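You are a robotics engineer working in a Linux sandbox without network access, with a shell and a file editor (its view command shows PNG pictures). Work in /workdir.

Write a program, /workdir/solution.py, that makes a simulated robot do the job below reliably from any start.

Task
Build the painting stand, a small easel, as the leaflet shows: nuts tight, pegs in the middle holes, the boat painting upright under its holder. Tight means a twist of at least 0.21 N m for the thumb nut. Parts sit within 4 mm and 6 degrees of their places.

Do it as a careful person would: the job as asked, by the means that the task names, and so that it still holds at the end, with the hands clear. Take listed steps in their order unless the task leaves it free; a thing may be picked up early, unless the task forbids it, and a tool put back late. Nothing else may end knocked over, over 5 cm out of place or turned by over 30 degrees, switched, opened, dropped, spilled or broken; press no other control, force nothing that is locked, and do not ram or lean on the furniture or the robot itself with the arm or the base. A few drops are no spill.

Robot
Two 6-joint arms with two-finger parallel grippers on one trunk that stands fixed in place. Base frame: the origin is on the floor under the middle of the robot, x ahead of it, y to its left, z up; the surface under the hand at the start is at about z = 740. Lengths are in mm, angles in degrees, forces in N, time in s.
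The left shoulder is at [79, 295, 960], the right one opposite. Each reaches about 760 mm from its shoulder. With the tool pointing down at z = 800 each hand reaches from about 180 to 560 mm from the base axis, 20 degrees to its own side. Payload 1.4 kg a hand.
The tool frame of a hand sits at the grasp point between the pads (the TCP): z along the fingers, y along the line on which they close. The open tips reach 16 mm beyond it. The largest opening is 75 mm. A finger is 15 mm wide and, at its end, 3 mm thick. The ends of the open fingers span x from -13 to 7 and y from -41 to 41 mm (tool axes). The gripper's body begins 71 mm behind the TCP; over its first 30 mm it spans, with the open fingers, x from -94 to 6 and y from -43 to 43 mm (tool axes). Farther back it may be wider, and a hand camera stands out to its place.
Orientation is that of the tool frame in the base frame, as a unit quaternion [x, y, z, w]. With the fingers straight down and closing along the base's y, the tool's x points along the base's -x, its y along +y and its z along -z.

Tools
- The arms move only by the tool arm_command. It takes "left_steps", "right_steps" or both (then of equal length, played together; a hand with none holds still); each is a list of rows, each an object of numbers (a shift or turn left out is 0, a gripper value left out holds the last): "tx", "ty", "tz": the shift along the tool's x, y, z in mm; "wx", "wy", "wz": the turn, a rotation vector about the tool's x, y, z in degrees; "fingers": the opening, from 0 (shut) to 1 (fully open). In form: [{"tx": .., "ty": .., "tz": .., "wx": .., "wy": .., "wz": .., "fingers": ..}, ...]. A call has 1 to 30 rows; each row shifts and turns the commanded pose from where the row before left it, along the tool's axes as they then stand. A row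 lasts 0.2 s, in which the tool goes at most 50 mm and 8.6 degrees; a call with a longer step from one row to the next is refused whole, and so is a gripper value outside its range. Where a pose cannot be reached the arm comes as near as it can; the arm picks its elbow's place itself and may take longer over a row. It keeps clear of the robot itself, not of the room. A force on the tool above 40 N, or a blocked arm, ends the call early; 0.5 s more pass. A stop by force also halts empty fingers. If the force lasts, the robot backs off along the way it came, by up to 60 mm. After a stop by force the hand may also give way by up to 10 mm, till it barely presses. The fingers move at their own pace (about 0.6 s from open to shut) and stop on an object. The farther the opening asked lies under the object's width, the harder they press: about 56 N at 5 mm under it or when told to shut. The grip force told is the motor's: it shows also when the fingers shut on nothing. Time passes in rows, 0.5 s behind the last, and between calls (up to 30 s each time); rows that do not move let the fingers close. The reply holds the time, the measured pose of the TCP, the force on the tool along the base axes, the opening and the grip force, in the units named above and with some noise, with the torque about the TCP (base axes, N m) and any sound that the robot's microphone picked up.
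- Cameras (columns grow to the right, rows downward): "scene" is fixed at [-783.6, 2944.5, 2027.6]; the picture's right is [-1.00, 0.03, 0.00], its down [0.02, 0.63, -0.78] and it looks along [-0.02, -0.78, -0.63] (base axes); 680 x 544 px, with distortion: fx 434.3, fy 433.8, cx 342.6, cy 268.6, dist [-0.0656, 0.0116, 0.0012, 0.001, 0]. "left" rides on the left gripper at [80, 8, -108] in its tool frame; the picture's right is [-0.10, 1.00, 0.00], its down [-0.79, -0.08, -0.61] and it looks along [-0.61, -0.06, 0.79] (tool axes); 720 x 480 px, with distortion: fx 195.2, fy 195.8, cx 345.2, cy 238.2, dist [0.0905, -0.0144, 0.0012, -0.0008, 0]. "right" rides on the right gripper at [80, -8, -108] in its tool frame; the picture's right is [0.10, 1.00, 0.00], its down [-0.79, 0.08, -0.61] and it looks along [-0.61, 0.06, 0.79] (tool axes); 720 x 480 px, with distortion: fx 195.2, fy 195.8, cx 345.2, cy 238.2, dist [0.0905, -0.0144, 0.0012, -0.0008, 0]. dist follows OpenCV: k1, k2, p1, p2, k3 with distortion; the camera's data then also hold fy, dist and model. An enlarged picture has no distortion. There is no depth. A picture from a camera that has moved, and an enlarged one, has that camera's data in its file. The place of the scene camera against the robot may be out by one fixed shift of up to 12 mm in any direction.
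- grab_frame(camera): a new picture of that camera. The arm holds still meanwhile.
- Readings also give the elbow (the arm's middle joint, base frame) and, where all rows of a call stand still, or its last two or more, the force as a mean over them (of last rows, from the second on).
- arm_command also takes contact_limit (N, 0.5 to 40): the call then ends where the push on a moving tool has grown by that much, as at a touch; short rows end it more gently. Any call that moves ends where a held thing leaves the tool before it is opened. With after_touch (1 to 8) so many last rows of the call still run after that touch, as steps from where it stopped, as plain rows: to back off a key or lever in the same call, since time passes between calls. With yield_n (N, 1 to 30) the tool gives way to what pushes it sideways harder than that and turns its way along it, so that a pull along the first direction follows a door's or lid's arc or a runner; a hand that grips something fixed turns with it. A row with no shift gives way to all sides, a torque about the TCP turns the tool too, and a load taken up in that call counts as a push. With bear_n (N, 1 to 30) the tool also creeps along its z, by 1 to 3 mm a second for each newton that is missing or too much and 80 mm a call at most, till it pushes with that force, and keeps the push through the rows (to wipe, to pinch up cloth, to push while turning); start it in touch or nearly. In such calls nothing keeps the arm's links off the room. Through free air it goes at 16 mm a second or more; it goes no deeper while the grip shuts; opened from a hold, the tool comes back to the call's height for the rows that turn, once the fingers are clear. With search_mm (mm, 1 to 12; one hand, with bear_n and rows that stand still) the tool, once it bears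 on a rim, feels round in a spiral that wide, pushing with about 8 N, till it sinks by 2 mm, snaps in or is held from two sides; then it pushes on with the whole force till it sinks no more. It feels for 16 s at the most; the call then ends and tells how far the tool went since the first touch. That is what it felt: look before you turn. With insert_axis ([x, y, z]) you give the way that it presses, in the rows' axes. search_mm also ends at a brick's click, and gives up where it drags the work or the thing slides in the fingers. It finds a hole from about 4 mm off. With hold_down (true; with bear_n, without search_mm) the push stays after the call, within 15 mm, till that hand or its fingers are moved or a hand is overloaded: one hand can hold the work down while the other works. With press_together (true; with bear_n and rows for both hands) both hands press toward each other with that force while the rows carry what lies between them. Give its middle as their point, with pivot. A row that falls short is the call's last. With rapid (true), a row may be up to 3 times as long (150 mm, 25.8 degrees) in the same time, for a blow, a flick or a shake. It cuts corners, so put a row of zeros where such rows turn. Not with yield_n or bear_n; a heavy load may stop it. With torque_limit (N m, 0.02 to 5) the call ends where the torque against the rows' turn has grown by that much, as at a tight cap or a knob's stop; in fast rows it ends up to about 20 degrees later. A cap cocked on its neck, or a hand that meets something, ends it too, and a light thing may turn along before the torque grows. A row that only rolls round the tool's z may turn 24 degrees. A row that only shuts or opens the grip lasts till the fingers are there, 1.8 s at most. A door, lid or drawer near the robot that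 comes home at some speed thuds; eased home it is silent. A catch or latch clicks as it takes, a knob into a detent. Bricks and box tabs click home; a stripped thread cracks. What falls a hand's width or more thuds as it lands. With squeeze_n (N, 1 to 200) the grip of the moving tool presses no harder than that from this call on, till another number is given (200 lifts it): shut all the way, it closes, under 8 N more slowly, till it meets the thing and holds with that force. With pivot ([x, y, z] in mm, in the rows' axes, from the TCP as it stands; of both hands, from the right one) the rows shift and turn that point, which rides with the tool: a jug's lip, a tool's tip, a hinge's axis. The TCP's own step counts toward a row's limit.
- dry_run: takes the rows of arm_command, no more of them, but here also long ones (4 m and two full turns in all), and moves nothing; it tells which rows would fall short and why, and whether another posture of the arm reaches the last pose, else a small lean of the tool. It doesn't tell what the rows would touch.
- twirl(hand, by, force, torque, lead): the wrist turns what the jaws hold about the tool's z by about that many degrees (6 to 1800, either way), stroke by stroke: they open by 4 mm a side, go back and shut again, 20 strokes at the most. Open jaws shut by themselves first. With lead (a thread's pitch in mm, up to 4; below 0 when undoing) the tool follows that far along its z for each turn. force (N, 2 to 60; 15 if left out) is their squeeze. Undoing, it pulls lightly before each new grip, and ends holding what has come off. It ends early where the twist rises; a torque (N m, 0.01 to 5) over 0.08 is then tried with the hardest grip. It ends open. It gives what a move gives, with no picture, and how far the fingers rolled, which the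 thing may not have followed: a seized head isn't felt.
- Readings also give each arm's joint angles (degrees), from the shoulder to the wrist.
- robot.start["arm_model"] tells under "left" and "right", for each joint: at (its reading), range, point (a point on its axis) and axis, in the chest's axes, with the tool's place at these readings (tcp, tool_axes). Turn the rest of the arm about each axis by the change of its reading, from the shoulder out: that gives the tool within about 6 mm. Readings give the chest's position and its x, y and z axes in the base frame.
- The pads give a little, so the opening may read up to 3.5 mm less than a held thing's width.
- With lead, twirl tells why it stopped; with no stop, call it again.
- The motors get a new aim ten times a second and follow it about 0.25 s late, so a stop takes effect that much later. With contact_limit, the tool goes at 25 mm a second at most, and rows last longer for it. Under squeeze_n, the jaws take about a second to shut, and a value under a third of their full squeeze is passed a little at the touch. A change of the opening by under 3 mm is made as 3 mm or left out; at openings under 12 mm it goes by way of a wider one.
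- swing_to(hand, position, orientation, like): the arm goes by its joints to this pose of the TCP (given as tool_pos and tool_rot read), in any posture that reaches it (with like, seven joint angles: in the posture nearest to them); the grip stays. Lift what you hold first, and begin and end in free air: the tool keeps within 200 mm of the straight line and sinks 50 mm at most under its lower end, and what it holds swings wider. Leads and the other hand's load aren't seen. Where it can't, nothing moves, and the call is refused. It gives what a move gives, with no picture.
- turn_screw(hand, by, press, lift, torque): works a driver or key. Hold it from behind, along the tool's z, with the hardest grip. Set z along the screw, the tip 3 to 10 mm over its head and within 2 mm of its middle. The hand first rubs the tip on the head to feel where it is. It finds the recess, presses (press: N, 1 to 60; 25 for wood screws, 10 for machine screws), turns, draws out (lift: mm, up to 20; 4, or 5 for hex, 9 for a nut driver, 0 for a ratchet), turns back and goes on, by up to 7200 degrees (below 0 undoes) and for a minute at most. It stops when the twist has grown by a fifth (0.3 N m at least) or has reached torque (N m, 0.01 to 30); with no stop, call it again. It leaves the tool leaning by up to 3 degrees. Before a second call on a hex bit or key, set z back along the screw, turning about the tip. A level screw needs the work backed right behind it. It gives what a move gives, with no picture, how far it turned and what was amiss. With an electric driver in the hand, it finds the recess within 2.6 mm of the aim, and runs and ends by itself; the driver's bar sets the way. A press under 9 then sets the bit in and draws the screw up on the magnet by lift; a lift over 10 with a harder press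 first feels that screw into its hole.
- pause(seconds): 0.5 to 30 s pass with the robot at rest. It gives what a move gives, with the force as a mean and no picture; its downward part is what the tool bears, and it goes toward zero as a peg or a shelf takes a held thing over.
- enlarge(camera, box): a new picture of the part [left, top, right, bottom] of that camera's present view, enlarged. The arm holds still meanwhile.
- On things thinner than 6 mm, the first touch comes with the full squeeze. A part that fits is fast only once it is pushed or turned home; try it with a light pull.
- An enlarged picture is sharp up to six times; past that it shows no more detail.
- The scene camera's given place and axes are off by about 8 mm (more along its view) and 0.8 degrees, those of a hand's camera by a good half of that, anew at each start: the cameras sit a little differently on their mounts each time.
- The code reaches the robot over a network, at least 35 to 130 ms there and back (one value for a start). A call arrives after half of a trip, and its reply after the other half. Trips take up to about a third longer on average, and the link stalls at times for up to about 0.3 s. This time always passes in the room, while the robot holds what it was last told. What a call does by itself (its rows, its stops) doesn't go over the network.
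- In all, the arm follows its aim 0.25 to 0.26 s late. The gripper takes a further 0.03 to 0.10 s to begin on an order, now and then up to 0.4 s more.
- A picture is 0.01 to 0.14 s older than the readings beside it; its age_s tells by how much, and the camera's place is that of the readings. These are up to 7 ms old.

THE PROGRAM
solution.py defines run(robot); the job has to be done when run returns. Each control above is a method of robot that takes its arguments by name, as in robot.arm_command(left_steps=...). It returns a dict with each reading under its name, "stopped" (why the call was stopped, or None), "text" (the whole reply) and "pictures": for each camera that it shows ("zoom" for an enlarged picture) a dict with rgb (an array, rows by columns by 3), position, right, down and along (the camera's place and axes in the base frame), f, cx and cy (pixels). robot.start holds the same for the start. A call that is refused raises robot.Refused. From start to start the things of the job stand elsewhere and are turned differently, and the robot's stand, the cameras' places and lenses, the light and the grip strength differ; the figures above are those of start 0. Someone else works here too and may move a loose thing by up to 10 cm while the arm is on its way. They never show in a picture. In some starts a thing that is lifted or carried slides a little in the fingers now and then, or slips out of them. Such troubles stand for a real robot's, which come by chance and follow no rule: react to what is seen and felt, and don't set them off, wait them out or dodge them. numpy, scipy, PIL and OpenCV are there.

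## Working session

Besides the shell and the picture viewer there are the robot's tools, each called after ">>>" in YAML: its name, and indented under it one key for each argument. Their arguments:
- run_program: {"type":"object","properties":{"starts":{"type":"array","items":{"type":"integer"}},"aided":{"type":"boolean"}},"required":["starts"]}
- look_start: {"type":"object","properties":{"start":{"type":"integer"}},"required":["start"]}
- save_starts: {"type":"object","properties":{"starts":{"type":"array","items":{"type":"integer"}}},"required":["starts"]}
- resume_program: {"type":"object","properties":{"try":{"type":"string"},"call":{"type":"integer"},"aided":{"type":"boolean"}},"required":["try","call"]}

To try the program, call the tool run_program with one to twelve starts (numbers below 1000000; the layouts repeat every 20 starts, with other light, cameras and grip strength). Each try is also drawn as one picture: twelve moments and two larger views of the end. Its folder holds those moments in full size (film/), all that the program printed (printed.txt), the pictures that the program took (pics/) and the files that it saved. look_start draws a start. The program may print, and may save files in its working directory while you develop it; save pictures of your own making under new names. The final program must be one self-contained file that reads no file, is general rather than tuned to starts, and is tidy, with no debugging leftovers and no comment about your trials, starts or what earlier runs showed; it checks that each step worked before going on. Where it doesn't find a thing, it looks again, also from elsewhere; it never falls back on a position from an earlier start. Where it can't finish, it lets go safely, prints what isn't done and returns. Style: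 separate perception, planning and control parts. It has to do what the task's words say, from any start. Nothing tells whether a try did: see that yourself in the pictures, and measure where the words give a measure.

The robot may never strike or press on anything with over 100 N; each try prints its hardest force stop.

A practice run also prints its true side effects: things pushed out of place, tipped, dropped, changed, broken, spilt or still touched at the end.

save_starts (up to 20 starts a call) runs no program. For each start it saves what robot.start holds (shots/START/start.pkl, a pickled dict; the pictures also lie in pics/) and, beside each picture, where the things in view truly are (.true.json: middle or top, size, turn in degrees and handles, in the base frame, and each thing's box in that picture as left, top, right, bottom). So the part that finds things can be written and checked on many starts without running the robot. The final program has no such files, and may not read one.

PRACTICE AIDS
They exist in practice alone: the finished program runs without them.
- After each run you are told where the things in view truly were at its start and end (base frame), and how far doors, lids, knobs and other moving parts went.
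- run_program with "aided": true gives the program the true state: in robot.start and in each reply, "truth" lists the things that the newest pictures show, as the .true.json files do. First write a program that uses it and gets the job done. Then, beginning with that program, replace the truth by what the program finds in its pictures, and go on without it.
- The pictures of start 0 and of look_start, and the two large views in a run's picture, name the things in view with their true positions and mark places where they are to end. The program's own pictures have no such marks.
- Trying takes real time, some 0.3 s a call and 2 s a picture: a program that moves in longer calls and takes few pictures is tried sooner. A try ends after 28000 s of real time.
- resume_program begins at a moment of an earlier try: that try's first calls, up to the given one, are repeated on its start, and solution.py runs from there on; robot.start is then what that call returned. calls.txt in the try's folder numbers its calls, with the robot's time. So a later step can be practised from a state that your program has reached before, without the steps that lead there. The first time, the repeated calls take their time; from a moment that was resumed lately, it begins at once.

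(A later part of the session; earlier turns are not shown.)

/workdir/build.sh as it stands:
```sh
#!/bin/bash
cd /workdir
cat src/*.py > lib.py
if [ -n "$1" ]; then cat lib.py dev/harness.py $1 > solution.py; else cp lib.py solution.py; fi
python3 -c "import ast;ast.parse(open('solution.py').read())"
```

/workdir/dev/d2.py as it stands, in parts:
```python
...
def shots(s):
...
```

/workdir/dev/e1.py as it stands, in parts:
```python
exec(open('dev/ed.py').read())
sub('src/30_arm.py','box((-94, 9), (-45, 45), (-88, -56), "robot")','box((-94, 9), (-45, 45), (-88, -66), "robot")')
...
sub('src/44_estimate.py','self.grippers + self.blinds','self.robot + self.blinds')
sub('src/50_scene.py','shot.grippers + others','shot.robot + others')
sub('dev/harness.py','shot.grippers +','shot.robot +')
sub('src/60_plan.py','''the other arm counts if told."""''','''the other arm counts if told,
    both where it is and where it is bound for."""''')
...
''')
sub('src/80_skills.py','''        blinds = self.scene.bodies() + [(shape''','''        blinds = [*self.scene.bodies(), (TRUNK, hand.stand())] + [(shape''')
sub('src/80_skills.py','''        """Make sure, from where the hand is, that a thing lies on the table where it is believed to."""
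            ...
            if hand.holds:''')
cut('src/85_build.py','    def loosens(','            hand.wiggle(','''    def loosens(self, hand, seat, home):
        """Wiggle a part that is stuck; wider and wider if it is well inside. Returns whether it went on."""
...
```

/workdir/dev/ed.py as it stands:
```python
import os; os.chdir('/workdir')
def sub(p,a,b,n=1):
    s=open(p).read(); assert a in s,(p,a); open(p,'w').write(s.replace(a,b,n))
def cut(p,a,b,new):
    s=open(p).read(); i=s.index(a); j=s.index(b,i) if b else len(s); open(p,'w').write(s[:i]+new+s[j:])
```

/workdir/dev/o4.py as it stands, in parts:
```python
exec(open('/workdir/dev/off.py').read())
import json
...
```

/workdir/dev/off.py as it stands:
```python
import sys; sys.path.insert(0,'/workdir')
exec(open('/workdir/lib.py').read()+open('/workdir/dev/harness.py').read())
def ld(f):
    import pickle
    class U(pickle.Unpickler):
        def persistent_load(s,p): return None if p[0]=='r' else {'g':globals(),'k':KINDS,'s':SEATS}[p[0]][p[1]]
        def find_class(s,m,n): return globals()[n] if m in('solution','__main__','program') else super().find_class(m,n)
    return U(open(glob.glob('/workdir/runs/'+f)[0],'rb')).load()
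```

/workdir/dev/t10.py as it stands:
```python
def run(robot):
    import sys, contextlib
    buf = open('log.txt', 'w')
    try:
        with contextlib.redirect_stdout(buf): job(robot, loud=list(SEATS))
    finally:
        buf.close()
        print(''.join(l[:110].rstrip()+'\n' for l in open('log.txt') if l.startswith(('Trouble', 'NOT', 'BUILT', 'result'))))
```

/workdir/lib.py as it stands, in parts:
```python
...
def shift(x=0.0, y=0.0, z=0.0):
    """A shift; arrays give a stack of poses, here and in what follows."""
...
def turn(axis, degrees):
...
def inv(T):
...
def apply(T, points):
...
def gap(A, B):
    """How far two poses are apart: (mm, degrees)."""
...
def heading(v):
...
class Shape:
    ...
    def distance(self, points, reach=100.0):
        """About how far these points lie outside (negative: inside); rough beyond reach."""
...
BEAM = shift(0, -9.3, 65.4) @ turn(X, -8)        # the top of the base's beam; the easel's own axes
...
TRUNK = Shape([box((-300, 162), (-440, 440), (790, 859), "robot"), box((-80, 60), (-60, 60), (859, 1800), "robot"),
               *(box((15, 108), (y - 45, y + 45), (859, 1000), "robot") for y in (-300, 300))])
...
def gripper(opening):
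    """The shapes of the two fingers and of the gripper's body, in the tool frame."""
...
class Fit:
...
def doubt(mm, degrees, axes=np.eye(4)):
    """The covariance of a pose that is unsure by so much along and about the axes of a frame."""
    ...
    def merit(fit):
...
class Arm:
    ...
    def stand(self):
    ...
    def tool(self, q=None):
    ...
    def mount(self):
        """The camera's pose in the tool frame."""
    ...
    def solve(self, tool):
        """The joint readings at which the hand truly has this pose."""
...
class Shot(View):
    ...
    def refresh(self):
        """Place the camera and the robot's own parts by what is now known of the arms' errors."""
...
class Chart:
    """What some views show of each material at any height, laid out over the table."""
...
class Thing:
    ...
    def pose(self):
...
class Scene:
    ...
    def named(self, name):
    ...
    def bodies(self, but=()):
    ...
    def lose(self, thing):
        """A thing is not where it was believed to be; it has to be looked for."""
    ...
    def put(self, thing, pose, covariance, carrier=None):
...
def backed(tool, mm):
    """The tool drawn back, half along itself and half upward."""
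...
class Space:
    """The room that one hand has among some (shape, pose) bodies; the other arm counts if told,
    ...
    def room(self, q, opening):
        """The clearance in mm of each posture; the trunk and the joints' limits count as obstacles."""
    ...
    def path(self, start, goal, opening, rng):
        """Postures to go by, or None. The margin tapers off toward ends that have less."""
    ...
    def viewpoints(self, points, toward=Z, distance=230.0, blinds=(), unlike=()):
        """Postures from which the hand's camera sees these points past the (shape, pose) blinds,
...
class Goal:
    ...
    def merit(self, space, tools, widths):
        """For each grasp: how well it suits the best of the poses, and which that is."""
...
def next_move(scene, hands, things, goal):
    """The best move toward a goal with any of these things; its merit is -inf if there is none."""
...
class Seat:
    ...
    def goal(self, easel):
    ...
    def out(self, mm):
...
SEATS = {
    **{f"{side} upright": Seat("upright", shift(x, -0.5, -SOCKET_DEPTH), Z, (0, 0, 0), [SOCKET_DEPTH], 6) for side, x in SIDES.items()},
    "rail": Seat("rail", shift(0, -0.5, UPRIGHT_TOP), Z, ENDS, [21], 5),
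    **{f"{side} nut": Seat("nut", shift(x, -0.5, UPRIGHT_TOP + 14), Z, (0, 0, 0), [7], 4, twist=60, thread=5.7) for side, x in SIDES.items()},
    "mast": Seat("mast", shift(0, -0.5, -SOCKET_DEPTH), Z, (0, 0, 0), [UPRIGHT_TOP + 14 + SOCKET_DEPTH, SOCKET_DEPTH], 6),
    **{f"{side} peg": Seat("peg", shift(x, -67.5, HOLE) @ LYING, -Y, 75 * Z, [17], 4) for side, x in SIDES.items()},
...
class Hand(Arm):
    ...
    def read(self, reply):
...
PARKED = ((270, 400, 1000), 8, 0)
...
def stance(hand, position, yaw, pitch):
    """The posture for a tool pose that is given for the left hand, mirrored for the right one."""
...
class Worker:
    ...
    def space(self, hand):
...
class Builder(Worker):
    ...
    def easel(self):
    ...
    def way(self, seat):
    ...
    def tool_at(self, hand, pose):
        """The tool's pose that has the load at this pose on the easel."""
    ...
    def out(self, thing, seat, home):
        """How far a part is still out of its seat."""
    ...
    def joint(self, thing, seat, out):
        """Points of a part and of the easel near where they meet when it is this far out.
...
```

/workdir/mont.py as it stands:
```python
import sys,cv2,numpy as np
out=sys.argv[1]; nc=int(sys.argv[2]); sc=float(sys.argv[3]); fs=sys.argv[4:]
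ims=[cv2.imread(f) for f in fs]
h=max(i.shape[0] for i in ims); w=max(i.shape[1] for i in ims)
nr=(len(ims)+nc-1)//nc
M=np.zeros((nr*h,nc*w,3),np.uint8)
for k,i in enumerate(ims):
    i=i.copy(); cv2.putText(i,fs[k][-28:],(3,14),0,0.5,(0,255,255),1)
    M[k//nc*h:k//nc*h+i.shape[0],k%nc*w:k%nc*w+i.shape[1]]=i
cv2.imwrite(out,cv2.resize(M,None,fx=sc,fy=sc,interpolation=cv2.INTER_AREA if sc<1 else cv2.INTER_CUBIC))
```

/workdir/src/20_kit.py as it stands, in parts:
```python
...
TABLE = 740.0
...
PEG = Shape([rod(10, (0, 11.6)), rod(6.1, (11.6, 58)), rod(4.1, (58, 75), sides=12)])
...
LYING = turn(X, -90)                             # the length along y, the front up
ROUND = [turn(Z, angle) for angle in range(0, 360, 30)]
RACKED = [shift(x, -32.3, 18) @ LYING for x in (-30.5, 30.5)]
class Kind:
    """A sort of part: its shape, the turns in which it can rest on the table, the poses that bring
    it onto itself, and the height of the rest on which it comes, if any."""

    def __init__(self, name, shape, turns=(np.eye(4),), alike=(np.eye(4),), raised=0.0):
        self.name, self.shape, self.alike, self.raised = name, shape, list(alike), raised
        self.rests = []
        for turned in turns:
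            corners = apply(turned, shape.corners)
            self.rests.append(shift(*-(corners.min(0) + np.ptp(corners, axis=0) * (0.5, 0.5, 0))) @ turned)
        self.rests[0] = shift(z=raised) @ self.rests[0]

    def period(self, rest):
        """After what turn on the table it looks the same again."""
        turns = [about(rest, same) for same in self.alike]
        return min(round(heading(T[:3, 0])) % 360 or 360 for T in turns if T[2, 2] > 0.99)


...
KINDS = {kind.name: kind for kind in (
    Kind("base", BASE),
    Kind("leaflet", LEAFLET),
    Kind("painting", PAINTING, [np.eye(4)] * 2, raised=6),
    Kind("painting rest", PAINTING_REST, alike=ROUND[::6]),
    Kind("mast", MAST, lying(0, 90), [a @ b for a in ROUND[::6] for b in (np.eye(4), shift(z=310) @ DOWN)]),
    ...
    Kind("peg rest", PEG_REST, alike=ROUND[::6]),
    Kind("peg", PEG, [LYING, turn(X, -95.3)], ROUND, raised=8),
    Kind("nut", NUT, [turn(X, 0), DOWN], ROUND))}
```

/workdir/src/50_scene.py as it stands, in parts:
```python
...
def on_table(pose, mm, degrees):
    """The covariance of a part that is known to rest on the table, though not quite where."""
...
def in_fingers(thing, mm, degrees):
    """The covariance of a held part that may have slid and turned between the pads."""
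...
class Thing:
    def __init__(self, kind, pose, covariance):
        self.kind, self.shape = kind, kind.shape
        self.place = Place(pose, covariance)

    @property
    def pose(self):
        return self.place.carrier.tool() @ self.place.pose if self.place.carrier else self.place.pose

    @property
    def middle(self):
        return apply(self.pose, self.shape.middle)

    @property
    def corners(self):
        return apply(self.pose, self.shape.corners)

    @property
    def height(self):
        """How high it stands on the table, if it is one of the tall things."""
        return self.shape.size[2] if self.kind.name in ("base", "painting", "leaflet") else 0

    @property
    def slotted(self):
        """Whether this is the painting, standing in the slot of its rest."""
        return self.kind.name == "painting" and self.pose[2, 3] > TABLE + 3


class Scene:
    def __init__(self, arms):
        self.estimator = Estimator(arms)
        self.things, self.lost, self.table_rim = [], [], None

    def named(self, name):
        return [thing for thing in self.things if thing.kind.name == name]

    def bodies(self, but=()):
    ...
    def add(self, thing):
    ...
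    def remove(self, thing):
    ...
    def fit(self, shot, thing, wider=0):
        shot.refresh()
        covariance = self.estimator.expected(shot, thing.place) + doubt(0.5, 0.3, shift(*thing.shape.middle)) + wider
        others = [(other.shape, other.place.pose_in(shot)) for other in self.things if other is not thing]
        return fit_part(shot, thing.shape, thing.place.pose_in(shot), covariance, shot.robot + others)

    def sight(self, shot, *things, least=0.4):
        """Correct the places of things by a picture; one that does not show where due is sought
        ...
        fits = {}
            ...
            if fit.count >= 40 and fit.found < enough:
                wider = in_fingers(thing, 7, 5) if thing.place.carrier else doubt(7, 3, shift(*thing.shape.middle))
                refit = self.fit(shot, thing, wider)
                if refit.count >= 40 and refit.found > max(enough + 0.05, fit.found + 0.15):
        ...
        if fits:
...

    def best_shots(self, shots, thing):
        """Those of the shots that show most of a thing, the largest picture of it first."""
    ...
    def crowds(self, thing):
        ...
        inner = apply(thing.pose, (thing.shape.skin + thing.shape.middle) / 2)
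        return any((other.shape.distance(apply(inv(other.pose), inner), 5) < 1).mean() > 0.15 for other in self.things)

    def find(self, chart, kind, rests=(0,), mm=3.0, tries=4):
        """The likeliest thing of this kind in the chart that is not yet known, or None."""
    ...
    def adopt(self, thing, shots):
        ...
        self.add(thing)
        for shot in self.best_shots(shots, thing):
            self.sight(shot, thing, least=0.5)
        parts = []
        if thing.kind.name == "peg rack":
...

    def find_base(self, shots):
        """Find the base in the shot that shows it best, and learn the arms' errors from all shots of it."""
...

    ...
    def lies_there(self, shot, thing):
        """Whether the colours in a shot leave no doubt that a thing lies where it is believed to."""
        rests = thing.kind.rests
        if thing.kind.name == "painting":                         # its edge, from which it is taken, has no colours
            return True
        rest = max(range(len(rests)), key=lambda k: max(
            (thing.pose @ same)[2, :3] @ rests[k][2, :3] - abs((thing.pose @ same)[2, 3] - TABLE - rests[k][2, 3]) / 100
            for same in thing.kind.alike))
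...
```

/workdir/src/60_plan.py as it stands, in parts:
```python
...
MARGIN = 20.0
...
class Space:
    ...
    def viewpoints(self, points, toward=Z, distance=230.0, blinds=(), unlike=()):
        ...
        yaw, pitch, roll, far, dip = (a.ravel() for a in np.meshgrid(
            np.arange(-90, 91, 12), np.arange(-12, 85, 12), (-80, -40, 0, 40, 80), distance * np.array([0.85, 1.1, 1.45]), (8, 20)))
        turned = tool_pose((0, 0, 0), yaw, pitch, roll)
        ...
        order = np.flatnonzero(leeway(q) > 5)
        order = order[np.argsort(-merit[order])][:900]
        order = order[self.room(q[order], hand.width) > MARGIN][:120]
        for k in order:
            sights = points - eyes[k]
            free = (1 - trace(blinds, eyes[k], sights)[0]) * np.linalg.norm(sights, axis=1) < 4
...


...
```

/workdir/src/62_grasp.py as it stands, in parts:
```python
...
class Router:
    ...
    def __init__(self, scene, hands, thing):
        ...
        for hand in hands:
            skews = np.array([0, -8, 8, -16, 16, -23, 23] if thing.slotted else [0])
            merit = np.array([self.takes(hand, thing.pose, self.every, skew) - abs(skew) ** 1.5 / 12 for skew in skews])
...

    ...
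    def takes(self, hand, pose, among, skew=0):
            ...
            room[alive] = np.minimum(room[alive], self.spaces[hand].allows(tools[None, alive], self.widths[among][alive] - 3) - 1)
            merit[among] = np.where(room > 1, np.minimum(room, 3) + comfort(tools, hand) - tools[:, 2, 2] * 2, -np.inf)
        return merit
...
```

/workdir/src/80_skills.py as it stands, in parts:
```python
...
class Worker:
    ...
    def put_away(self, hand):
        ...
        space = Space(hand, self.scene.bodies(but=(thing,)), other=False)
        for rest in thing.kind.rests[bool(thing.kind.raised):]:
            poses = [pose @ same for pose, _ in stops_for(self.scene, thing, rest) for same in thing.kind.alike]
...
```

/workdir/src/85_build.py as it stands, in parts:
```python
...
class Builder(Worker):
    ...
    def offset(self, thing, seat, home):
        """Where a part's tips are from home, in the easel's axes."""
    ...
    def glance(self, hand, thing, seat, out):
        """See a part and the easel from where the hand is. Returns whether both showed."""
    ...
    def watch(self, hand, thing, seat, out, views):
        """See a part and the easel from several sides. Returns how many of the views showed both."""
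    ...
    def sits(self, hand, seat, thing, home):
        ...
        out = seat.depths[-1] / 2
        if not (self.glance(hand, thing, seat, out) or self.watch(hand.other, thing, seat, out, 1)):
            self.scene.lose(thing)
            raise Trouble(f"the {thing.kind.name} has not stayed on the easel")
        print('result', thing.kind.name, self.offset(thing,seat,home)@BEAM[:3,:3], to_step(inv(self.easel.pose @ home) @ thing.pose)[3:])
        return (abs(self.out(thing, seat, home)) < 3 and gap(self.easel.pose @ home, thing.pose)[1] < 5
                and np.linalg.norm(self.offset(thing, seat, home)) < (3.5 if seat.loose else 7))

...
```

View /workdir/v/b.png

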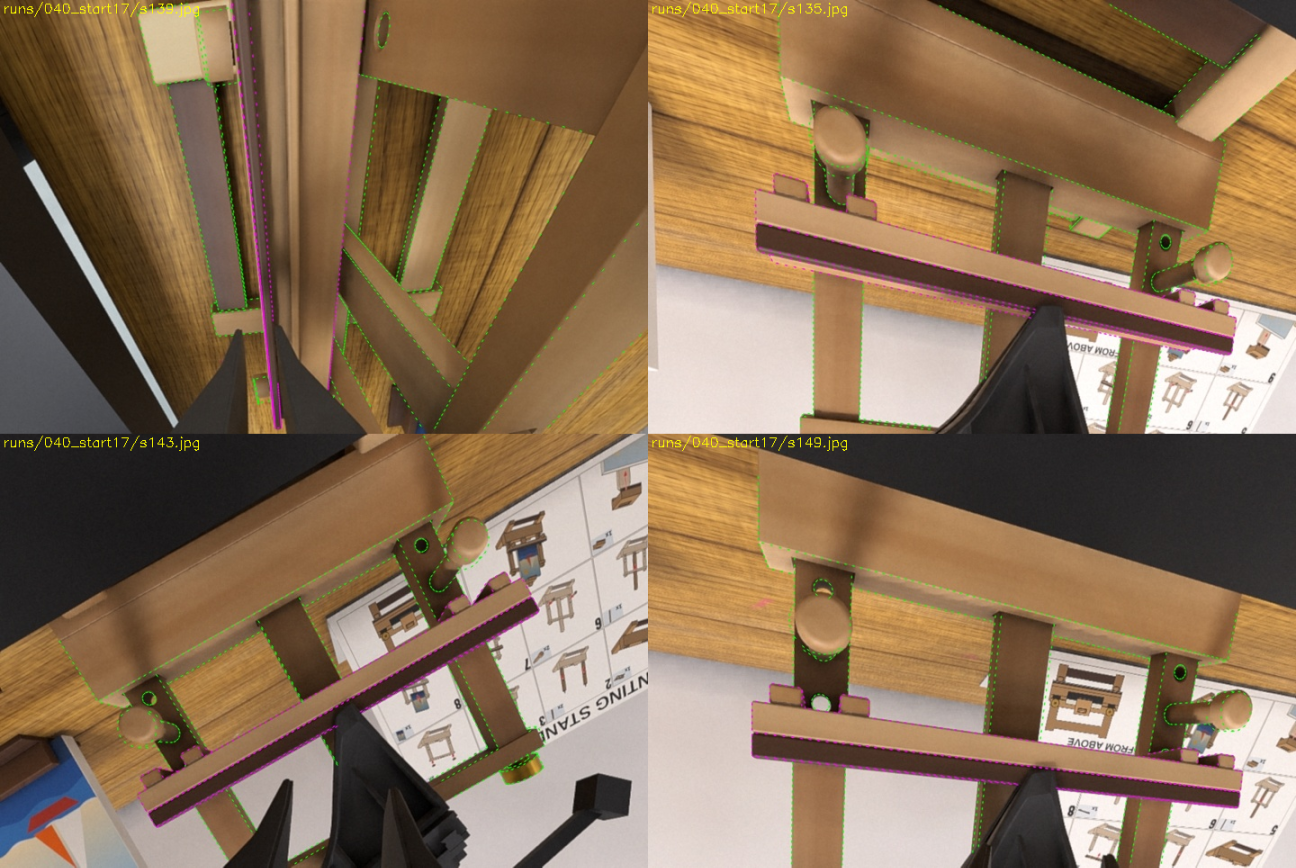

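View /workdir/start0/pics/000_scene.png

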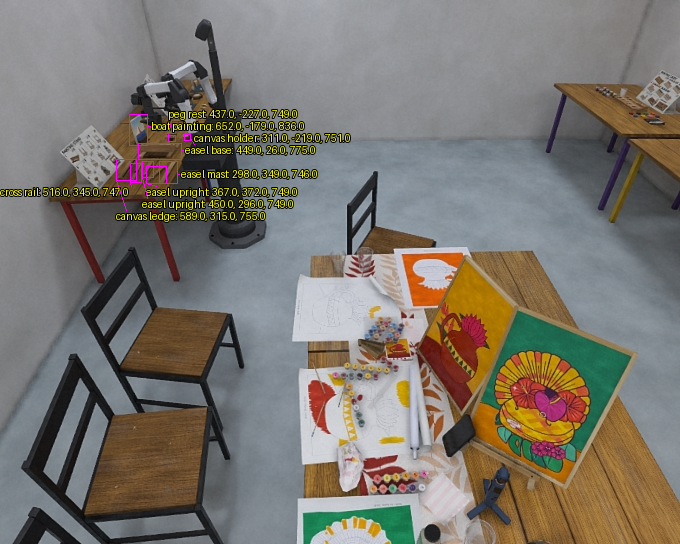

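```bash
cd /workdir; ./build.sh dev/t10.py; cat > dev/o3.py <<'E'
exec(open('/workdir/dev/off.py').read())
import sys
def setup(w, seat):
    move = next_move(w.scene, w.hands, w.scene.named(seat.kind.name), seat.goal(w.easel.pose))
    h = move.hand; thing = move.thing
    print(h.name, move.last, round(move.merit,1), move.tool[:3,3], move.tool[:3,2], move.tool[:3,0])
    w.scene.put(thing, inv(move.tool), doubt(1,1), h); h.load = thing; h.width = move.width
    home = inv(w.easel.pose) @ move.pose
    tools = [w.tool_at(h, seat.out(out) @ home) for out in (*np.arange(0, seat.depths[0], 60), seat.depths[0] + 12)]
    h.bound = h.solve(np.array([*tools, backed(tools[0], 45)]))
    h.q = h.solve(tools[-1]); h.other.q = stance(h.other, *PARKED)
    return h, thing, home
if __name__ == '__main__':
  for f in ('040_start3/cp_1351*','040_start7/cp_132*'):
    w,n,name=ld(f)
    seat=SEATS['ledge']; h,thing,home=setup(w,seat)
    print(w.easel.pose[:3,3], heading(w.easel.pose[:3,0]))
    pts=w.joint(thing,seat,17); o=h.other
    sp=w.space(o)
    toward = w.easel.pose[:3, :3] @ (0, -1, 0.9)
    blinds = [*w.scene.bodies(), (TRUNK, o.stand())] + [(shape, h.tool()) for shape in gripper(round(h.width))]
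    t=time.time(); qs=sp.viewpoints(pts,toward=toward,distance=200,unlike=[w.way(seat)],blinds=blinds); print(len(qs), time.time()-t, sp.room(o.q,o.width))
    for q in qs[:5]:
        eye=(o.tool(q)@o.mount())[:3,3]; print(apply(inv(w.easel.pose@BEAM),eye), sp.path(o.q,q,o.width,w.rng) is not None)
E
OMP_NUM_THREADS=1 python3 dev/o3.py
```

```text
left True 6.7 [ -1.  -19.5  37. ] [ 0. -0. -1.] [-1.  0. -0.]
[363.8  73.  742.8] -97.10757814186478
0 0.23462629318237305 [35.3]
left True 6.3 [ -1.  -19.5  38.5] [ 0. -0. -1.] [-1.  0. -0.]
[346.8 -11.  740.4] -81.85892280313885
2 0.20367193222045898 [35.3]
[  43.9 -306.2  124.4] True
[  98.  -291.   126.4] True
```

```bash
cd /workdir; cat > /tmp/e.py <<'E'
exec(open('dev/ed.py').read())
sub('src/60_plan.py','''        order = order[np.argsort(-merit[order])][:900]
        order = order[self.room(q[order], hand.width) > MARGIN][:120]
''','''        order = order[np.argsort(-merit[order])]
        clear = (k for part in np.array_split(order, len(order) // 400 + 1) for k in part[self.room(q[part], hand.width) > MARGIN])
        order = np.array(list(itertools.islice(clear, 100)), int)
''')
E
python3 /tmp/e.py; ./build.sh dev/t10.py; OMP_NUM_THREADS=1 python3 dev/o3.py; cat src/30_arm.py | sed -n 1,200p
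```

```text
left True 6.7 [ -1.  -19.5  37. ] [ 0. -0. -1.] [-1.  0. -0.]
[363.8  73.  742.8] -97.10757814186478
10 0.3775491714477539 [35.3]
[ 249.5 -156.6  119.2] True
[ 268.6 -102.2  126.9] True
[286.4 -51.2  41.1] True
[283.2 -78.   46.7] True
[287.4 -18.1  55.3] True
left True 6.3 [ -1.  -19.5  38.5] [ 0. -0. -1.] [-1.  0. -0.]
[346.8 -11.  740.4] -81.85892280313885
17 0.3914821147918701 [35.3]
[  43.9 -306.2  124.4] True
[ 171.5 -233.4  163.6] True
[ 156.8 -270.5   70.3] True
[ 269.7 -125.9   29.5] True
[  98.  -291.   126.4] True


# =============================================================================
# The robot's build
# =============================================================================

SIDE = {"left": 1, "right": -1}
LIMITS = np.array([[-148, -88, 26, -88, 2, -118], [173, 118, 175, 88, 178, 118]], float)
UPPER_ARM, FOREARM, WRIST, HAND = 264.0, (245.0, 60.0), 74.0, (44.0, 166.3)
REACHES = np.array([8.0, 8, 7, 4.5, 4, 3])        # mm that the hand moves for a degree of each joint
WIDEST = 75.0
PAD = np.array([-1.0, 0.0, 8.0])                 # the middle of the pads, in the tool frame
TRUNK = Shape([box((-300, 162), (-440, 440), (790, 859), "robot"), box((-80, 60), (-60, 60), (859, 1800), "robot"),
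               *(box((15, 108), (y - 45, y + 45), (859, 1000), "robot") for y in (-300, 300))])

# Balls (x, y, z, radius) that cover the upper arm, forearm, wrist, palm, gripper and one finger.
LINK_BALLS = [np.array(balls, float) for balls in (
    [(0, 0, 150, 48), (0, 0, 210, 48), (0, 0, 264, 54)],
    [(x, 0, 60, 44) for x in (35, 90, 140, 190)] + [(245, 0, 60, 50)],
    [(0, 0, -35, 40), (50, 0, -25, 40), (62, 0, -74, 42)],
    [(0, 0, 0, 40)],
    [(x, y, -82, 22) for x in (-78, -55, -33, -10) for y in (-27, 0, 27)]
    + [(-44, 0, -110, 35), (-44, 0, -138, 35), (10, 0, -124, 22), (45, 0, -124, 24), (86, 0, -121, 30)])]
ARM_BALLS, BODY_BALLS = 8, sum(map(len, LINK_BALLS))
FINGER_BALLS = np.array([
    (5.5, 1.2, 14.5, 1.5), (1, 1.2, 14.5, 1.5), (-4, 1.2, 14.5, 1.5), (5, 2, 7, 2), (-3, 2, 7, 2), (-10, 2, 7, 2),
    (4, 2.5, -2, 3), (-7, 2.5, -2, 3), (-17, 2.5, -2, 3), (3, 4, -12, 4), (-11, 4, -12, 4), (-25, 4, -13, 4),
    (0, 7, -25, 7), (-20, 7, -25, 7), (-40, 7, -27, 7), (-4, 11, -41, 11), (-30, 11, -41, 11), (-57, 11, -43, 11),
    (-7, 15, -57, 15), (-32, 15, -57, 15), (-57, 15, -57, 15), (-83, 15, -58, 14)])


def tool_pose(position, yaw=0.0, pitch=0.0, roll=0.0):
    """A hand that points down, raised by pitch toward the heading yaw, and rolled."""
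    return shift(*position) @ turn(Z, yaw) @ turn(Y, -np.asarray(pitch)) @ DOWN @ turn(Z, roll)


def links(side, q):
    """The frames of shoulder, elbow, wrist, palm and TCP at these six joint angles."""
    q = np.moveaxis(q, -1, 0)
    shoulder = shift(60, 300 * side, 960) @ turn(Z, -side * q[0]) @ shift(20) @ turn(Y, q[1])
    elbow = shoulder @ shift(z=UPPER_ARM) @ turn(Y, q[2] - 90)
    wrist = elbow @ shift(FOREARM[0], 0, FOREARM[1]) @ turn(Y, q[3] - 90)
    palm = wrist @ shift(z=-WRIST) @ turn(X, side * (q[4] - 90))
    return shoulder, elbow, wrist, palm, palm @ turn(Z, side * q[5]) @ (shift(-HAND[0], 0, -HAND[1]) @ DOWN)


def joints(side, tool):
    """The joint angles, elbow up, that give this pose of the TCP; beyond reach the elbow is straight."""
    palm = apply(tool, (-HAND[0], 0, -HAND[1])) - (60, 300 * side, 960)
    yaw = np.arctan2(palm[..., 1], palm[..., 0])
    turned = turn(Z, -np.degrees(yaw)) @ tool
    pitch = np.arctan2(turned[..., 0, 2], -turned[..., 2, 2])
    sway = np.arcsin(np.clip(turned[..., 1, 2], -1, 1))
    far = np.hypot(palm[..., 0], palm[..., 1]) - 20 - WRIST * np.sin(pitch)
    high = palm[..., 2] + WRIST * np.cos(pitch)
    a, b = UPPER_ARM, math.hypot(*FOREARM)
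    c = np.clip(np.hypot(far, high), 30, a + b - 1e-6)
    lift = np.arctan2(far, high) - np.arccos((a * a + c * c - b * b) / (2 * a * c))
    bend = np.pi - np.arccos((a * a + b * b - c * c) / (2 * a * b)) + math.atan2(FOREARM[1], FOREARM[0])
    roll = np.arctan2(turned[..., 1, 0], turned[..., 1, 1])
    return np.degrees(np.stack([-side * yaw, lift, bend, np.pi - pitch - lift - bend,
                                np.pi / 2 + side * sway, -side * roll], -1))


def leeway(q):
    """Degrees between a posture and the nearest joint limit or the stretched elbow."""
    return np.minimum(q - LIMITS[0], LIMITS[1] - q).min(-1)


def balls(frames, opening, load=np.zeros((0, 3))):
    """Centres and radii of balls that cover an arm and the points of its load (tool frame)."""
    tool, sets = frames[-1], list(zip(frames, LINK_BALLS))
    sets += [(tool @ shift(y=s * np.asarray(opening) / 2), FINGER_BALLS * (1, s, 1, 1)) for s in (-1, 1)]
    sets.append((tool, np.c_[load, np.zeros(len(load))]))
    return np.concatenate([apply(T, own[:, :3]) for T, own in sets], -2), np.concatenate([own[:, 3] for _, own in sets])


@functools.lru_cache(maxsize=None)
def gripper(opening):
    """The shapes of the two fingers and of the gripper's body, in the tool frame."""
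    sections = [(16, -5, 0, 2.1), (-9.5, -24.5, 0, 6), (-48, -75, 2.6, 21.2)]
    rims = [[(x, opening / 2 + y, z) for x in (back, 7) for y in (inner, outer)] for z, back, inner, outer in sections]
    fingers = [Solid(np.array(a + b) * (1, s, 1), "robot") for a, b in zip(rims, rims[1:]) for s in (-1, 1)]
    slides = [box((-95, 9), (s * opening / 2, s * (opening / 2 + 29)), (-66, -45), "robot") for s in (-1, 1)]
    return Shape(fingers), Shape([*slides, box((-94, 9), (-45, 45), (-88, -66), "robot"),
                                  box((-74, -14), (-30, 30), (-200, -88), "robot")])
```

```bash
cd /workdir; awk '/CP mast/{f=1} f' runs/040_start24/log.txt | grep -v "^    \[" | head -40 | cut -c1-150; cat src/66_spots.py
```

```text
CP mast call=640 t=1161
[640] take peg left m=10.5 last=True at [ 261. -168.  770.] z=[  0.   0. -10.] w=20.0 skew=0
  s75 l peg 0.62/100 [ 1.2  4.8  3.3 -0.3 -0.3  0.1] x7 
  s76 l peg* 0.63/114 [ 0.8  0.   1.4  0.3  1.2 -0.1] x2 
  width 18.9
  s77 l peg* 0.56/113 [-0.2  0.4  0.4  0.2 -0.2  0.1] x0 
  s78 l base 0.57/221 [ 1.   0.2 -0.2  0.   0.1 -0.2] peg* 0.58/79 [ 0.  -0.2 -0.2 -0.2 -0.1  0. ] x0 
  s79 r base 0.36/433 [-0.4 -0.2 -0.2 -0.1 -0.2  0.5] peg* 0.53/60 [-2.7 -4.  -3.9  0.2 -0.3  0.3] x15 
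  s80 r base 0.41/565 [ 1.   1.8 -0.3 -0.1  0.1 -0.2] peg* 0.37/83 [-1.5  0.8  1.3 -0.2 -0.1 -0. ] peg* 0.37/83 [-1.5  0.8  1.3 -0.3 -0.5  0. ] x7 NO
  s81 r base 0.54/418 [ 0.9  1.   0.7 -0.5  0.2 -0.2] peg* 0.38/53 [-0.9  1.4  2.4 -1.  -0.4 -0.1] peg* 0.43/52 [-0.5  1.1  1.9 -1.7 -1.2 -0.2] x15 NO
  s82 r base 0.28/442 [-1.2  0.6 -1.5 -0.   0.1 -0.1] base 0.28/442 [-1.2  0.6 -1.5 -0.1  0.1 -0.1] peg* 0.00/0 [-0.  0.  0. -0.  0. -0.] x-1 NO
  s83 l peg* 0.52/78 [ 0.1  3.2  2.1 -1.3 -0.4 -0.1] x2 
  s84 l base 0.55/342 [-2.8 -0.2 -1.6  0.2 -0.1 -0. ] peg* 0.51/61 [ 0.   0.5  0.4  0.  -0.3  0. ] x2 
  pushed -2.9 
  s85 l base 0.49/577 [-1.5  0.2  0.6  0.2 -0.   0.2] peg 0.41/69 [0.7 0.5 1.5 2.9 0.9 0.6] x3 
result peg [1.4 1.4 0.9] [2.3 0.8 0.1]
CP left peg call=688 t=1249
[688] take peg right m=10.9 last=True at [ 265. -229.  770.] z=[  0.   0. -10.] w=20.0 skew=0
  s86 r peg 0.31/134 [-2.2 -1.5  0.9 -0.4  0.2  0. ] peg 0.39/137 [-1.4 -9.4 -3.1 -3.6  1.2 -2.7] x-1 NO
Trouble: the peg is not where it was
  s87 l base 0.63/762 [ 2.4 -0.1  1.3 -0.5  0.2  0. ] x10 
[696] search peg[ 301. -227.  758.]
Trouble: the peg is not to be found
  s88 l base 0.64/772 [-0.3 -0.7  0.2 -0.2  0.2  0.1] x2 
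[746] search peg[ 301. -227.  758.]
Trouble: the peg is not to be found
  s89 l base 0.64/771 [-0.3 -0.1  0.1 -0.1  0.1  0.1] x1 
[796] search peg[ 301. -227.  758.]
Trouble: the peg is not to be found
NOT DONE right peg


# =============================================================================
# Planning: free spots on the table
# =============================================================================

STAYING = ("leaflet", "painting", "painting rest", "peg", "peg rest")     # not to be moved out of the way
CLEAR = 12.0                                      # mm that the base needs all round


def elbow_room(scene, thing, poses, reach=120.0, taken=()):
    """How far a thing at each of these poses stays from the others, from the (shape, pose)
    places that are taken, and inside the table's rim."""
    points = apply(poses, thing.shape.points)
    room = np.minimum(scene.inland(points) + 20, reach)
    flat = np.concatenate([points, points * (1, 1, 0) + (0, 0, TABLE + 10)], 1)
    for shape, pose in [*scene.bodies(but=(thing,)), *taken]:
        room = np.minimum(room, shape.distance(apply(inv(pose), flat), reach).min(1))
    return room


def stops_for(scene, thing, rest=None, taken=(), count=8):
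    """(pose, merit) for laying a thing down on its way: a few well spread spots, in all turns."""
    x, y = (a.ravel() for a in np.meshgrid(np.arange(250, 541, 36), np.arange(-460, 461, 40)))
    rest, stops = thing.kind.rests[bool(thing.kind.raised)] if rest is None else rest, []
    for yaw in range(0, thing.kind.period(rest), 30):
        poses = shift(x, y, TABLE) @ turn(Z, yaw) @ rest
        room = elbow_room(scene, thing, poses, 70, taken)
        merit = np.where(room > 22, room / 25 - np.abs(x - 400) / 150 - np.abs(np.abs(y) - 230) / 300, -np.inf)
        for _ in range(count):
            k = merit.argmax()
            if np.isfinite(merit[k]):
                stops.append((poses[k], merit[k]))
                merit[np.hypot(x - x[k], y - y[k]) < 110] = -np.inf
    return sorted(stops, key=lambda stop: -stop[1])


def beside(sites, thing):
    """How far a thing lies from the ground that the base covers at each of these sites."""
    points = apply(inv(sites), apply(thing.pose, thing.shape.points))[..., :2]
    return np.linalg.norm(np.maximum(np.abs(points) - BASE.size[:2] / 2, 0), axis=-1).min(-1)


def ease(hands, sites, seat, tilt):
    """The leeway of the joints at a seat, for a part that was picked with the tool tilted so far at most."""
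    tools = grasps(seat.kind)[0]
    tools = shift(*seat.entry) @ seat.pose @ tools[tools[:, 2, 2] < -math.cos(math.radians(tilt))]
    return np.max([leeway(hand.solve(sites[:, None] @ tools)).max(1) for hand in hands], axis=0)


def site_merit(scene, hands, sites):
    """How well the base would stand at each site: facing the robot, its top within reach, with room around it."""
    merit = sum(np.minimum(ease(hands, sites, SEATS[name], tilt) - 12, 0) for name, tilt in (("rail", 31), ("holder", 41)))
    merit -= np.abs(wrap(np.degrees(np.arctan2(sites[:, 1, 0], sites[:, 0, 0])) + 90)) / 8
    merit -= np.abs(sites[:, 0, 3] - 355) / 25 + np.abs(sites[:, 1, 3]) / 60
    for thing in scene.things:
        room = beside(sites, thing)
        if thing.kind.name in STAYING:
            merit -= np.where(room < CLEAR, 100, np.maximum(70 - room, 0) / 15)
        elif thing.kind.name != "base":
            merit -= np.where(room < CLEAR, 3, np.maximum(40 - room, 0) / 20)
    return merit


def building_sites(scene, hands):
    """Sites for the base and their merits, the best first."""
    x, y, yaw = (a.ravel() for a in np.meshgrid(np.arange(325, 396, 14), np.arange(-180, 181, 15), np.arange(-104, -75, 7)))
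    sites = shift(x, y, TABLE) @ turn(Z, yaw)
    merit = site_merit(scene, hands, sites)
    order = np.argsort(-merit)
    return sites[order], merit[order]
```

```bash
cd /workdir; ls runs/040_start24/pics | sed -n 140,175p | tr '\n' ' '; grep -n "" runs/040_start24/calls.txt | sed -n 692,712p | cut -c1-110; python3 mont.py v/a.png 2 0.9 runs/040_start24/s75.jpg runs/040_start24/s76.jpg runs/040_start24/s86.jpg runs/040_start24/s79.jpg
```

```text
456_zoom.png 468_zoom.json 468_zoom.png 469_zoom.json 469_zoom.png 479_zoom.json 479_zoom.png 483_zoom.json 483_zoom.png 490_zoom.json 490_zoom.png 609_zoom.json 609_zoom.png 614_zoom.json 614_zoom.png 620_zoom.json 620_zoom.png 623_zoom.json 623_zoom.png 630_zoom.json 630_zoom.png 632_zoom.json 632_zoom.png 634_zoom.json 634_zoom.png 636_zoom.json 636_zoom.png 663_zoom.json 663_zoom.png 664_zoom.json 664_zoom.png 665_zoom.json 665_zoom.png 667_zoom.json 667_zoom.png 670_zoom.json 692:692 1260.0 s arm_command
693:693 1261.0 s arm_command
694:694 1263.8 s arm_command
695:695 1267.8 s arm_command
696:696 1268.0 s enlarge
697:697 1271.9 s arm_command
698:698 1275.7 s arm_command
699:699 1275.8 s enlarge
700:700 1278.5 s arm_command
701:701 1278.6 s enlarge
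702:702 1286.0 s arm_command
703:703 1286.1 s enlarge
704:704 1290.4 s arm_command
705:705 1290.5 s enlarge
706:706 1296.4 s arm_command
707:707 1302.0 s arm_command
708:708 1302.1 s enlarge
709:709 1308.0 s arm_command
710:710 1310.6 s arm_command
711:711 1310.8 s enlarge
712:712 1314.4 s arm_command
```

View /workdir/v/a.png

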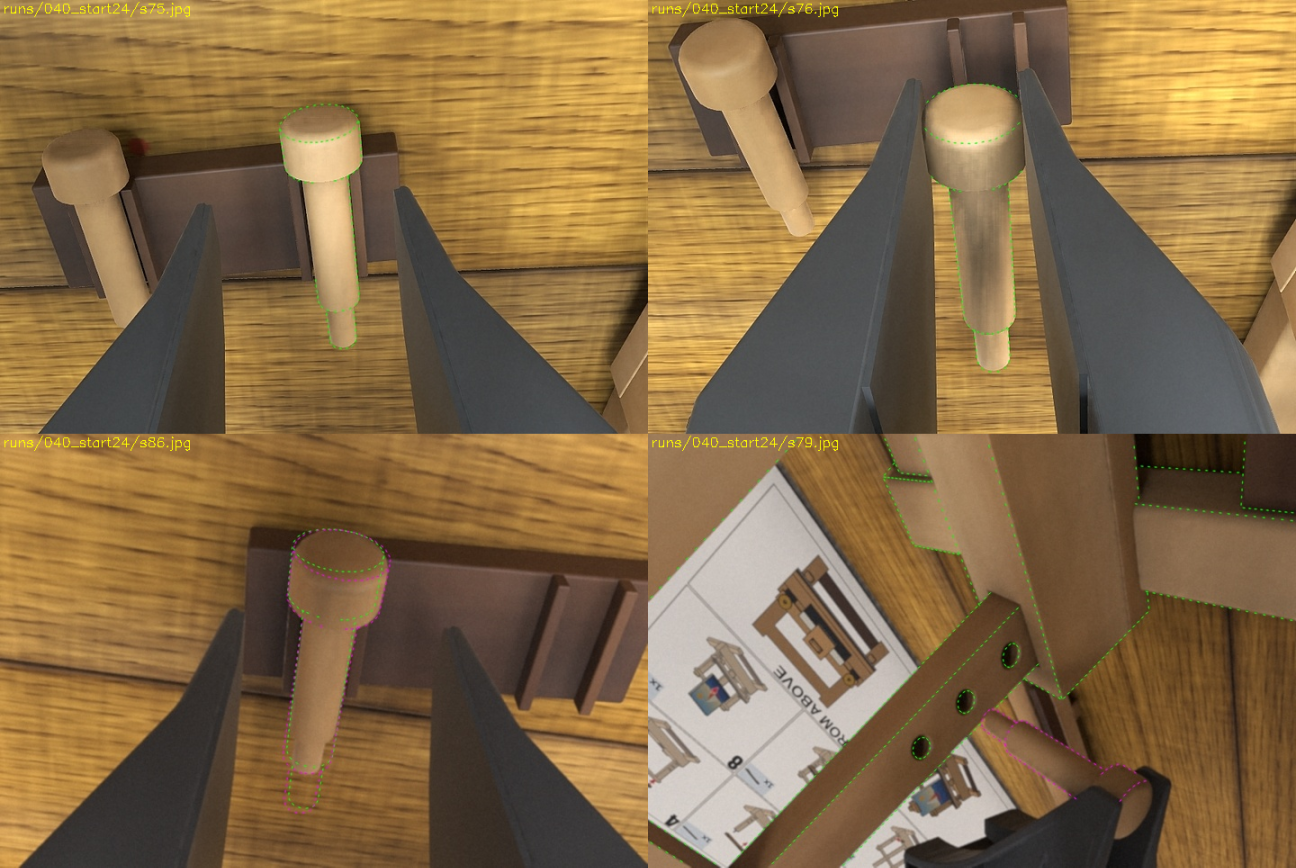

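```bash
cd /workdir; cat > /tmp/e.py <<'E'
exec(open('dev/ed.py').read())
sub('src/20_kit.py','''    it onto itself, and the height of the rest on which it comes, if any."""

    def __init__(self, name, shape, turns=(np.eye(4),), alike=(np.eye(4),), raised=0.0):
        self.name, self.shape, self.alike, self.raised = name, shape, list(alike), raised
        self.rests = []
        for turned in turns:
            corners = apply(turned, shape.corners)
            self.rests.append(shift(*-(corners.min(0) + np.ptp(corners, axis=0) * (0.5, 0.5, 0))) @ turned)
        self.rests[0] = shift(z=raised) @ self.rests[0]
''','''    it onto itself, how high the first of those turns have it on a stand, and where that may be under it."""

    def __init__(self, name, shape, turns=(np.eye(4),), alike=(np.eye(4),), raised=(), stands=()):
        self.name, self.shape, self.alike, self.raised, self.stands = name, shape, list(alike), len(raised), stands
        self.rests = []
        for turned, height in itertools.zip_longest(turns, raised, fillvalue=0):
            corners = apply(turned, shape.corners)
            self.rests.append(shift(*height * Z - corners.min(0) - np.ptp(corners, axis=0) * (0.5, 0.5, 0)) @ turned)
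''')
sub('src/20_kit.py','[np.eye(4)] * 2, raised=6),','[np.eye(4)] * 2, raised=[6], stands=[np.eye(4)]),')
sub('src/20_kit.py','Kind("peg", PEG, [LYING, turn(X, -95.3)], ROUND, raised=8),','Kind("peg", PEG, [LYING, turn(X, -101), turn(X, -95.3)], ROUND, [8, 8], [shift(x, -7) for x in (-30.5, 30.5)]),')
sub('src/80_skills.py','rests[bool(thing.kind.raised):]','rests[thing.kind.raised:]')
sub('src/66_spots.py','rests[bool(thing.kind.raised)]','rests[thing.kind.raised]')
sub('src/62_grasp.py','if thing.slotted else [0])','if thing.height and thing.raised else [0])')
cut('src/50_scene.py','''    @property
    def slotted(self):''','''class Scene:''','''    @property
    def raised(self):
        """Whether it is on a stand of its own, like the painting in the slot of its rest."""
        return self.kind.raised > 0 and self.corners[:, 2].min() > TABLE + 3

    def footing(self):
        """Which of its ways of resting it is in, and at what pose on the table."""
        spots = [(k, self.pose @ same @ inv(rest)) for k, rest in enumerate(self.kind.rests) for same in self.kind.alike]
        rest, spot = max(spots, key=lambda each: each[1][2, 2] - abs(each[1][2, 3] - TABLE) / 100)
        return rest, shift(*spot[:2, 3], TABLE) @ turn(Z, heading(spot[:3, 0]))


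''')
sub('src/50_scene.py','''                wider = in_fingers(thing, 7, 5) if thing.place.carrier else doubt(7, 3, shift(*thing.shape.middle))
''','''                turned = np.clip(600 / thing.shape.size.max(), 3, 8)
                wider = in_fingers(thing, 7, 5) if thing.place.carrier else doubt(7, turned, shift(*thing.shape.middle))
''')
sub('src/50_scene.py','''        return any((other.shape.distance(apply(inv(other.pose), inner), 5) < 1).mean() > 0.15 for other in self.things)
''','''        return any((other.shape.distance(apply(inv(other.pose), inner), 5) < 1).mean() > 0.15
                   for other in self.things if other.kind.name != thing.kind.name + " rest")
''')
cut('src/50_scene.py','''        for shot in self.best_shots(shots, thing):
            self.sight(shot, thing, least=0.5)
        parts = []''','''    def find_base(''','''        shots = self.best_shots(shots, thing)
        for shot in shots:
            self.sight(shot, thing, least=0.5)
        if thing.kind.name == "peg rack":
            self.remove(thing)
            for name, pose in [("peg rest", thing.pose), *(("peg", thing.pose @ pose) for pose in RACKED)]:
                self.add(Thing(KINDS[name], pose, on_table(pose, 1.5, 2)))
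        if thing.raised:
            kind, spot = KINDS[thing.kind.name + " rest"], thing.footing()[1]
            for stale in self.named(kind.name):
                self.remove(stale)
            stands = [Thing(kind, spot @ pose, on_table(spot @ pose, 1.5, 2)) for pose in thing.kind.stands]
            self.add(max(stands, key=lambda stand: sum(self.fit(shot, stand).found for shot in shots[:2])))

''')
cut('src/50_scene.py','''        rests = thing.kind.rests
        if thing.kind.name == "painting":''','''        shot.refresh()
        chart = Chart([shot], spot''','''        if thing.kind.name == "painting":                         # its edge, from which it is taken, has no colours
            return True
        (rest, spot), reach = thing.footing(), thing.shape.size.max() / 2 + 30
''')
sub('src/60_plan.py','(0.85, 1.1, 1.45]' if False else '[0.85, 1.1, 1.45]','[0.85, 1.1, 1.45, 1.9]')
E
python3 /tmp/e.py; cat dev/ed.py; grep -n "slotted\|\.raised" src/* dev/sim.py dev/p2.py; ./build.sh dev/t10.py; cat dev/p2.py; cat dev/sim.py
```

```text
import os; os.chdir('/workdir')
def sub(p,a,b,n=1):
    s=open(p).read(); assert a in s,(p,a); open(p,'w').write(s.replace(a,b,n))
def cut(p,a,b,new):
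    s=open(p).read(); i=s.index(a); j=s.index(b,i) if b else len(s); open(p,'w').write(s[:i]+new+s[j:])
src/20_kit.py:58:        self.name, self.shape, self.alike, self.raised, self.stands = name, shape, list(alike), len(raised), stands
src/50_scene.py:62:        return self.kind.raised > 0 and self.corners[:, 2].min() > TABLE + 3
src/50_scene.py:186:        if thing.raised:
src/62_grasp.py:98:            skews = np.array([0, -8, 8, -16, 16, -23, 23] if thing.height and thing.raised else [0])
src/66_spots.py:25:    rest, stops = thing.kind.rests[thing.kind.raised] if rest is None else rest, []
src/80_skills.py:161:        for rest in thing.kind.rests[thing.kind.raised:]:
from sim import *
from lay import plan
for L in map(int,sys.argv[1:]):
    sc,H=world(L); e=sc.named('base')[0]; t0=time.time()
    if L==5: sc.add(Thing(KINDS['nut'],shift(668,8,TABLE),doubt(1,1)))
    sc.table_rim=np.array([[-1,0,130.],[1,0,-880],[0,1,-700],[0,-1,-700]])
    def do(things,goal):
        o=''
        for k in range(5):
            m=next_move(sc,H,things,goal)
            if not np.isfinite(m.merit):
                t=things[0]; d=drags(sc,H,t)
                if d is None: return o+'FAIL',t,None
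                t.place.pose=shift(*d[2])@t.pose; o+=f'DRAG{d[2][:2].round()}'; continue
            sk=gap(m.pick,m.tool)[1]
            o+=f"{m.hand.name[0]}{m.merit:.0f}"+(f'@{sk:.0f}' if sk>1 else '')
            m.thing.place.pose=m.pose
            if m.last: return o,m.thing,m
            o+='>'; things=[m.thing]
        return o+'FAIL',things[0],None
    S,me=building_sites(sc,H); s=S[0]; o=''
    for t in sc.things:
        if t is not e and beside(s,t)<CLEAR:
            m=move_aside(sc,H,t,s); o+=f'[{t.kind.name}:{m.merit:.0f}]'
            if m.pose is not None: t.place.pose=m.pose
    r,_,m=do([e],Goal(s)); o+=r
    cv2.imwrite(f'/workdir/v/L{L:02d}.png',plan(sc,L,.22))
    for name,seat in SEATS.items():
        r,t,m=do(sc.named(seat.kind.name),seat.goal(e.pose))
        o+=f" {seat.kind.name[:3]}:"+r
        sc.things.remove(t); e.shape=e.shape.joined(t.shape,seat.pose)
    print(L,round(time.time()-t0),o,flush=True)
from util import *
import lib
class FH(Arm):
    def __init__(s,n):
        super().__init__(SIDE[n],shift(80,8*SIDE[n],-108)@frame((-.1*SIDE[n],1,0),(-.61,-.06*SIDE[n],.79))); s.name=n; s.load=None; s.q=joints(s.side,tool_pose((270,s.side*400,1000),s.side*15,0))
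def world(L):
    H=[FH('left'),FH('right')]; H[0].other,H[1].other=H[1],H[0]
    sc=Scene(H); tr=truth(L)
    def add(k,T): sc.add(Thing(KINDS[k],T,doubt(1,1)))
    for n,k in (('easel base','base'),('easel upright','upright'),('easel mast','mast'),('cross rail','rail'),('canvas ledge','ledge'),('canvas holder','holder'),('boat painting','painting'),('thumb nut','nut'),('peg rest','peg rest'),('leaflet','leaflet')):
        for t in tr.get(n,[]):
            T=shift(*t['centre'][:2],TABLE)@turn(Z,t['yaw']+(180 if k in('upright','mast') else 0))
            add(k,T@KINDS[k].rests[0])
            if k=='painting': add('painting rest',T)
            if k=='peg rest':
                for R in RACKED: add('peg',T@R)
    return sc,H
if __name__=='__main__':
  site=shift(400,-20,TABLE)@turn(Z,-90)
  for L in map(int,sys.argv[1:]):
    sc,H=world(L); e=sc.named('base')[0]; e.place.pose=site; o=''; t0=time.time()
    for name,seat in SEATS.items():
        best=None
        for t in sc.named(seat.kind.name):
            r=Router(sc,H,t); f=r.first(); m=r.direct(seat.goal(site),f)
            if best is None or m.merit>best[0].merit: best=m,t,max(v.max() for v in f.values())
        m,t,fm=best
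        o+=f" {name.replace('left ','l').replace('right ','r')[:4]}:"+(f"{m.hand.name[0]}{m.merit:.0f}" if np.isfinite(m.merit) else 'HOP' if np.isfinite(fm) else 'NOGRASP')
        sc.things.remove(t); e.shape=e.shape.joined(t.shape,seat.pose)
    print(L,round(time.time()-t0),o,flush=True)
```

```bash
cd /workdir; cat > dev/o4.py <<'E'
exec(open('/workdir/dev/off.py').read())
for f in ('040_start24/cp_116*','040_start7/cp_1[01]*','040_start3/cp_1208*'):
    w,n,name=ld(f); seat=SEATS['left peg']
    if not w.scene.named('peg'): continue
    m=next_move(w.scene,w.hands,w.scene.named('peg'),seat.goal(w.easel.pose)); T=m.thing.pose@m.pick
    sp=Space(m.hand,[(t.shape,t.pose) for t in w.scene.named('peg rest')],other=False)
    print(name,m.hand.name,round(m.merit,1),apply(m.pick,(-1,0,16)).round(1),T[:3,2].round(2)*10,T[:3,0].round(2)*10,sp.room(m.hand.solve(T),17))
E
OMP_NUM_THREADS=1 python3 dev/o4.py; sed -i 's/np.minimum(room, 3) + comfort(tools, hand) - tools\[:, 2, 2\] \* 2/np.minimum(room, 5) - 2 + comfort(tools, hand) - tools[:, 2, 2] * 2/' src/62_grasp.py; ./build.sh dev/t10.py;  OMP_NUM_THREADS=1 python3 dev/o4.py
```

```text
mast left 10.5 [0.  4.  2.5] [  0.   0. -10.] [-10.   -0.6  -0. ] [3.9]
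right nut right 11.8 [0.  4.  2.5] [ -0.   0. -10.] [-9.5 -3.  -0. ] [3.9]
mast left 12.5 [-0.   7.8  7. ] [ 4.3 -2.6 -8.7] [-7.4  4.4 -5. ] [4.]
mast left 8.5 [0.  4.  2.5] [  0.   0. -10.] [-10.   -0.6  -0. ] [3.9]
right nut right 10.4 [-0.   3.9  3.2] [ 1.7  0.5 -9.8] [-9.4 -2.9 -1.7] [5.7]
mast left 10.9 [-0.   5.2  5.5] [ 4.3 -2.6 -8.7] [-7.4  4.4 -5. ] [5.5]
```

```bash
cd /workdir; cat > /tmp/e.py <<'E'
exec(open('dev/ed.py').read())
sub('src/85_build.py','''        if not (self.glance(hand, thing, seat, out) or self.watch(hand.other, thing, seat, out, 1)):
            self.scene.lose(thing)''','''        seen = seat.loose and self.watch(hand.other, thing, seat, out, 2)
        if not (seen or self.glance(hand, thing, seat, out) or self.watch(hand.other, thing, seat, out, 1)):
            self.scene.lose(thing)''')
sub('src/85_build.py','''        return (abs(self.out(thing, seat, home)) < 3 and gap(self.easel.pose @ home, thing.pose)[1] < 5
                and np.linalg.norm(self.offset(thing, seat, home)) < (3.5 if seat.loose else 7))''','''        offset, out = self.offset(thing, seat, home), self.out(thing, seat, home)
        return (-6 < out < 3 and np.linalg.norm(offset - out * seat.way) < (3.5 if seat.loose else 7)
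                and gap(self.easel.pose @ home, thing.pose)[1] < 7)''')
E
python3 /tmp/e.py; ./build.sh dev/t10.py
```

```text
(no output)
```

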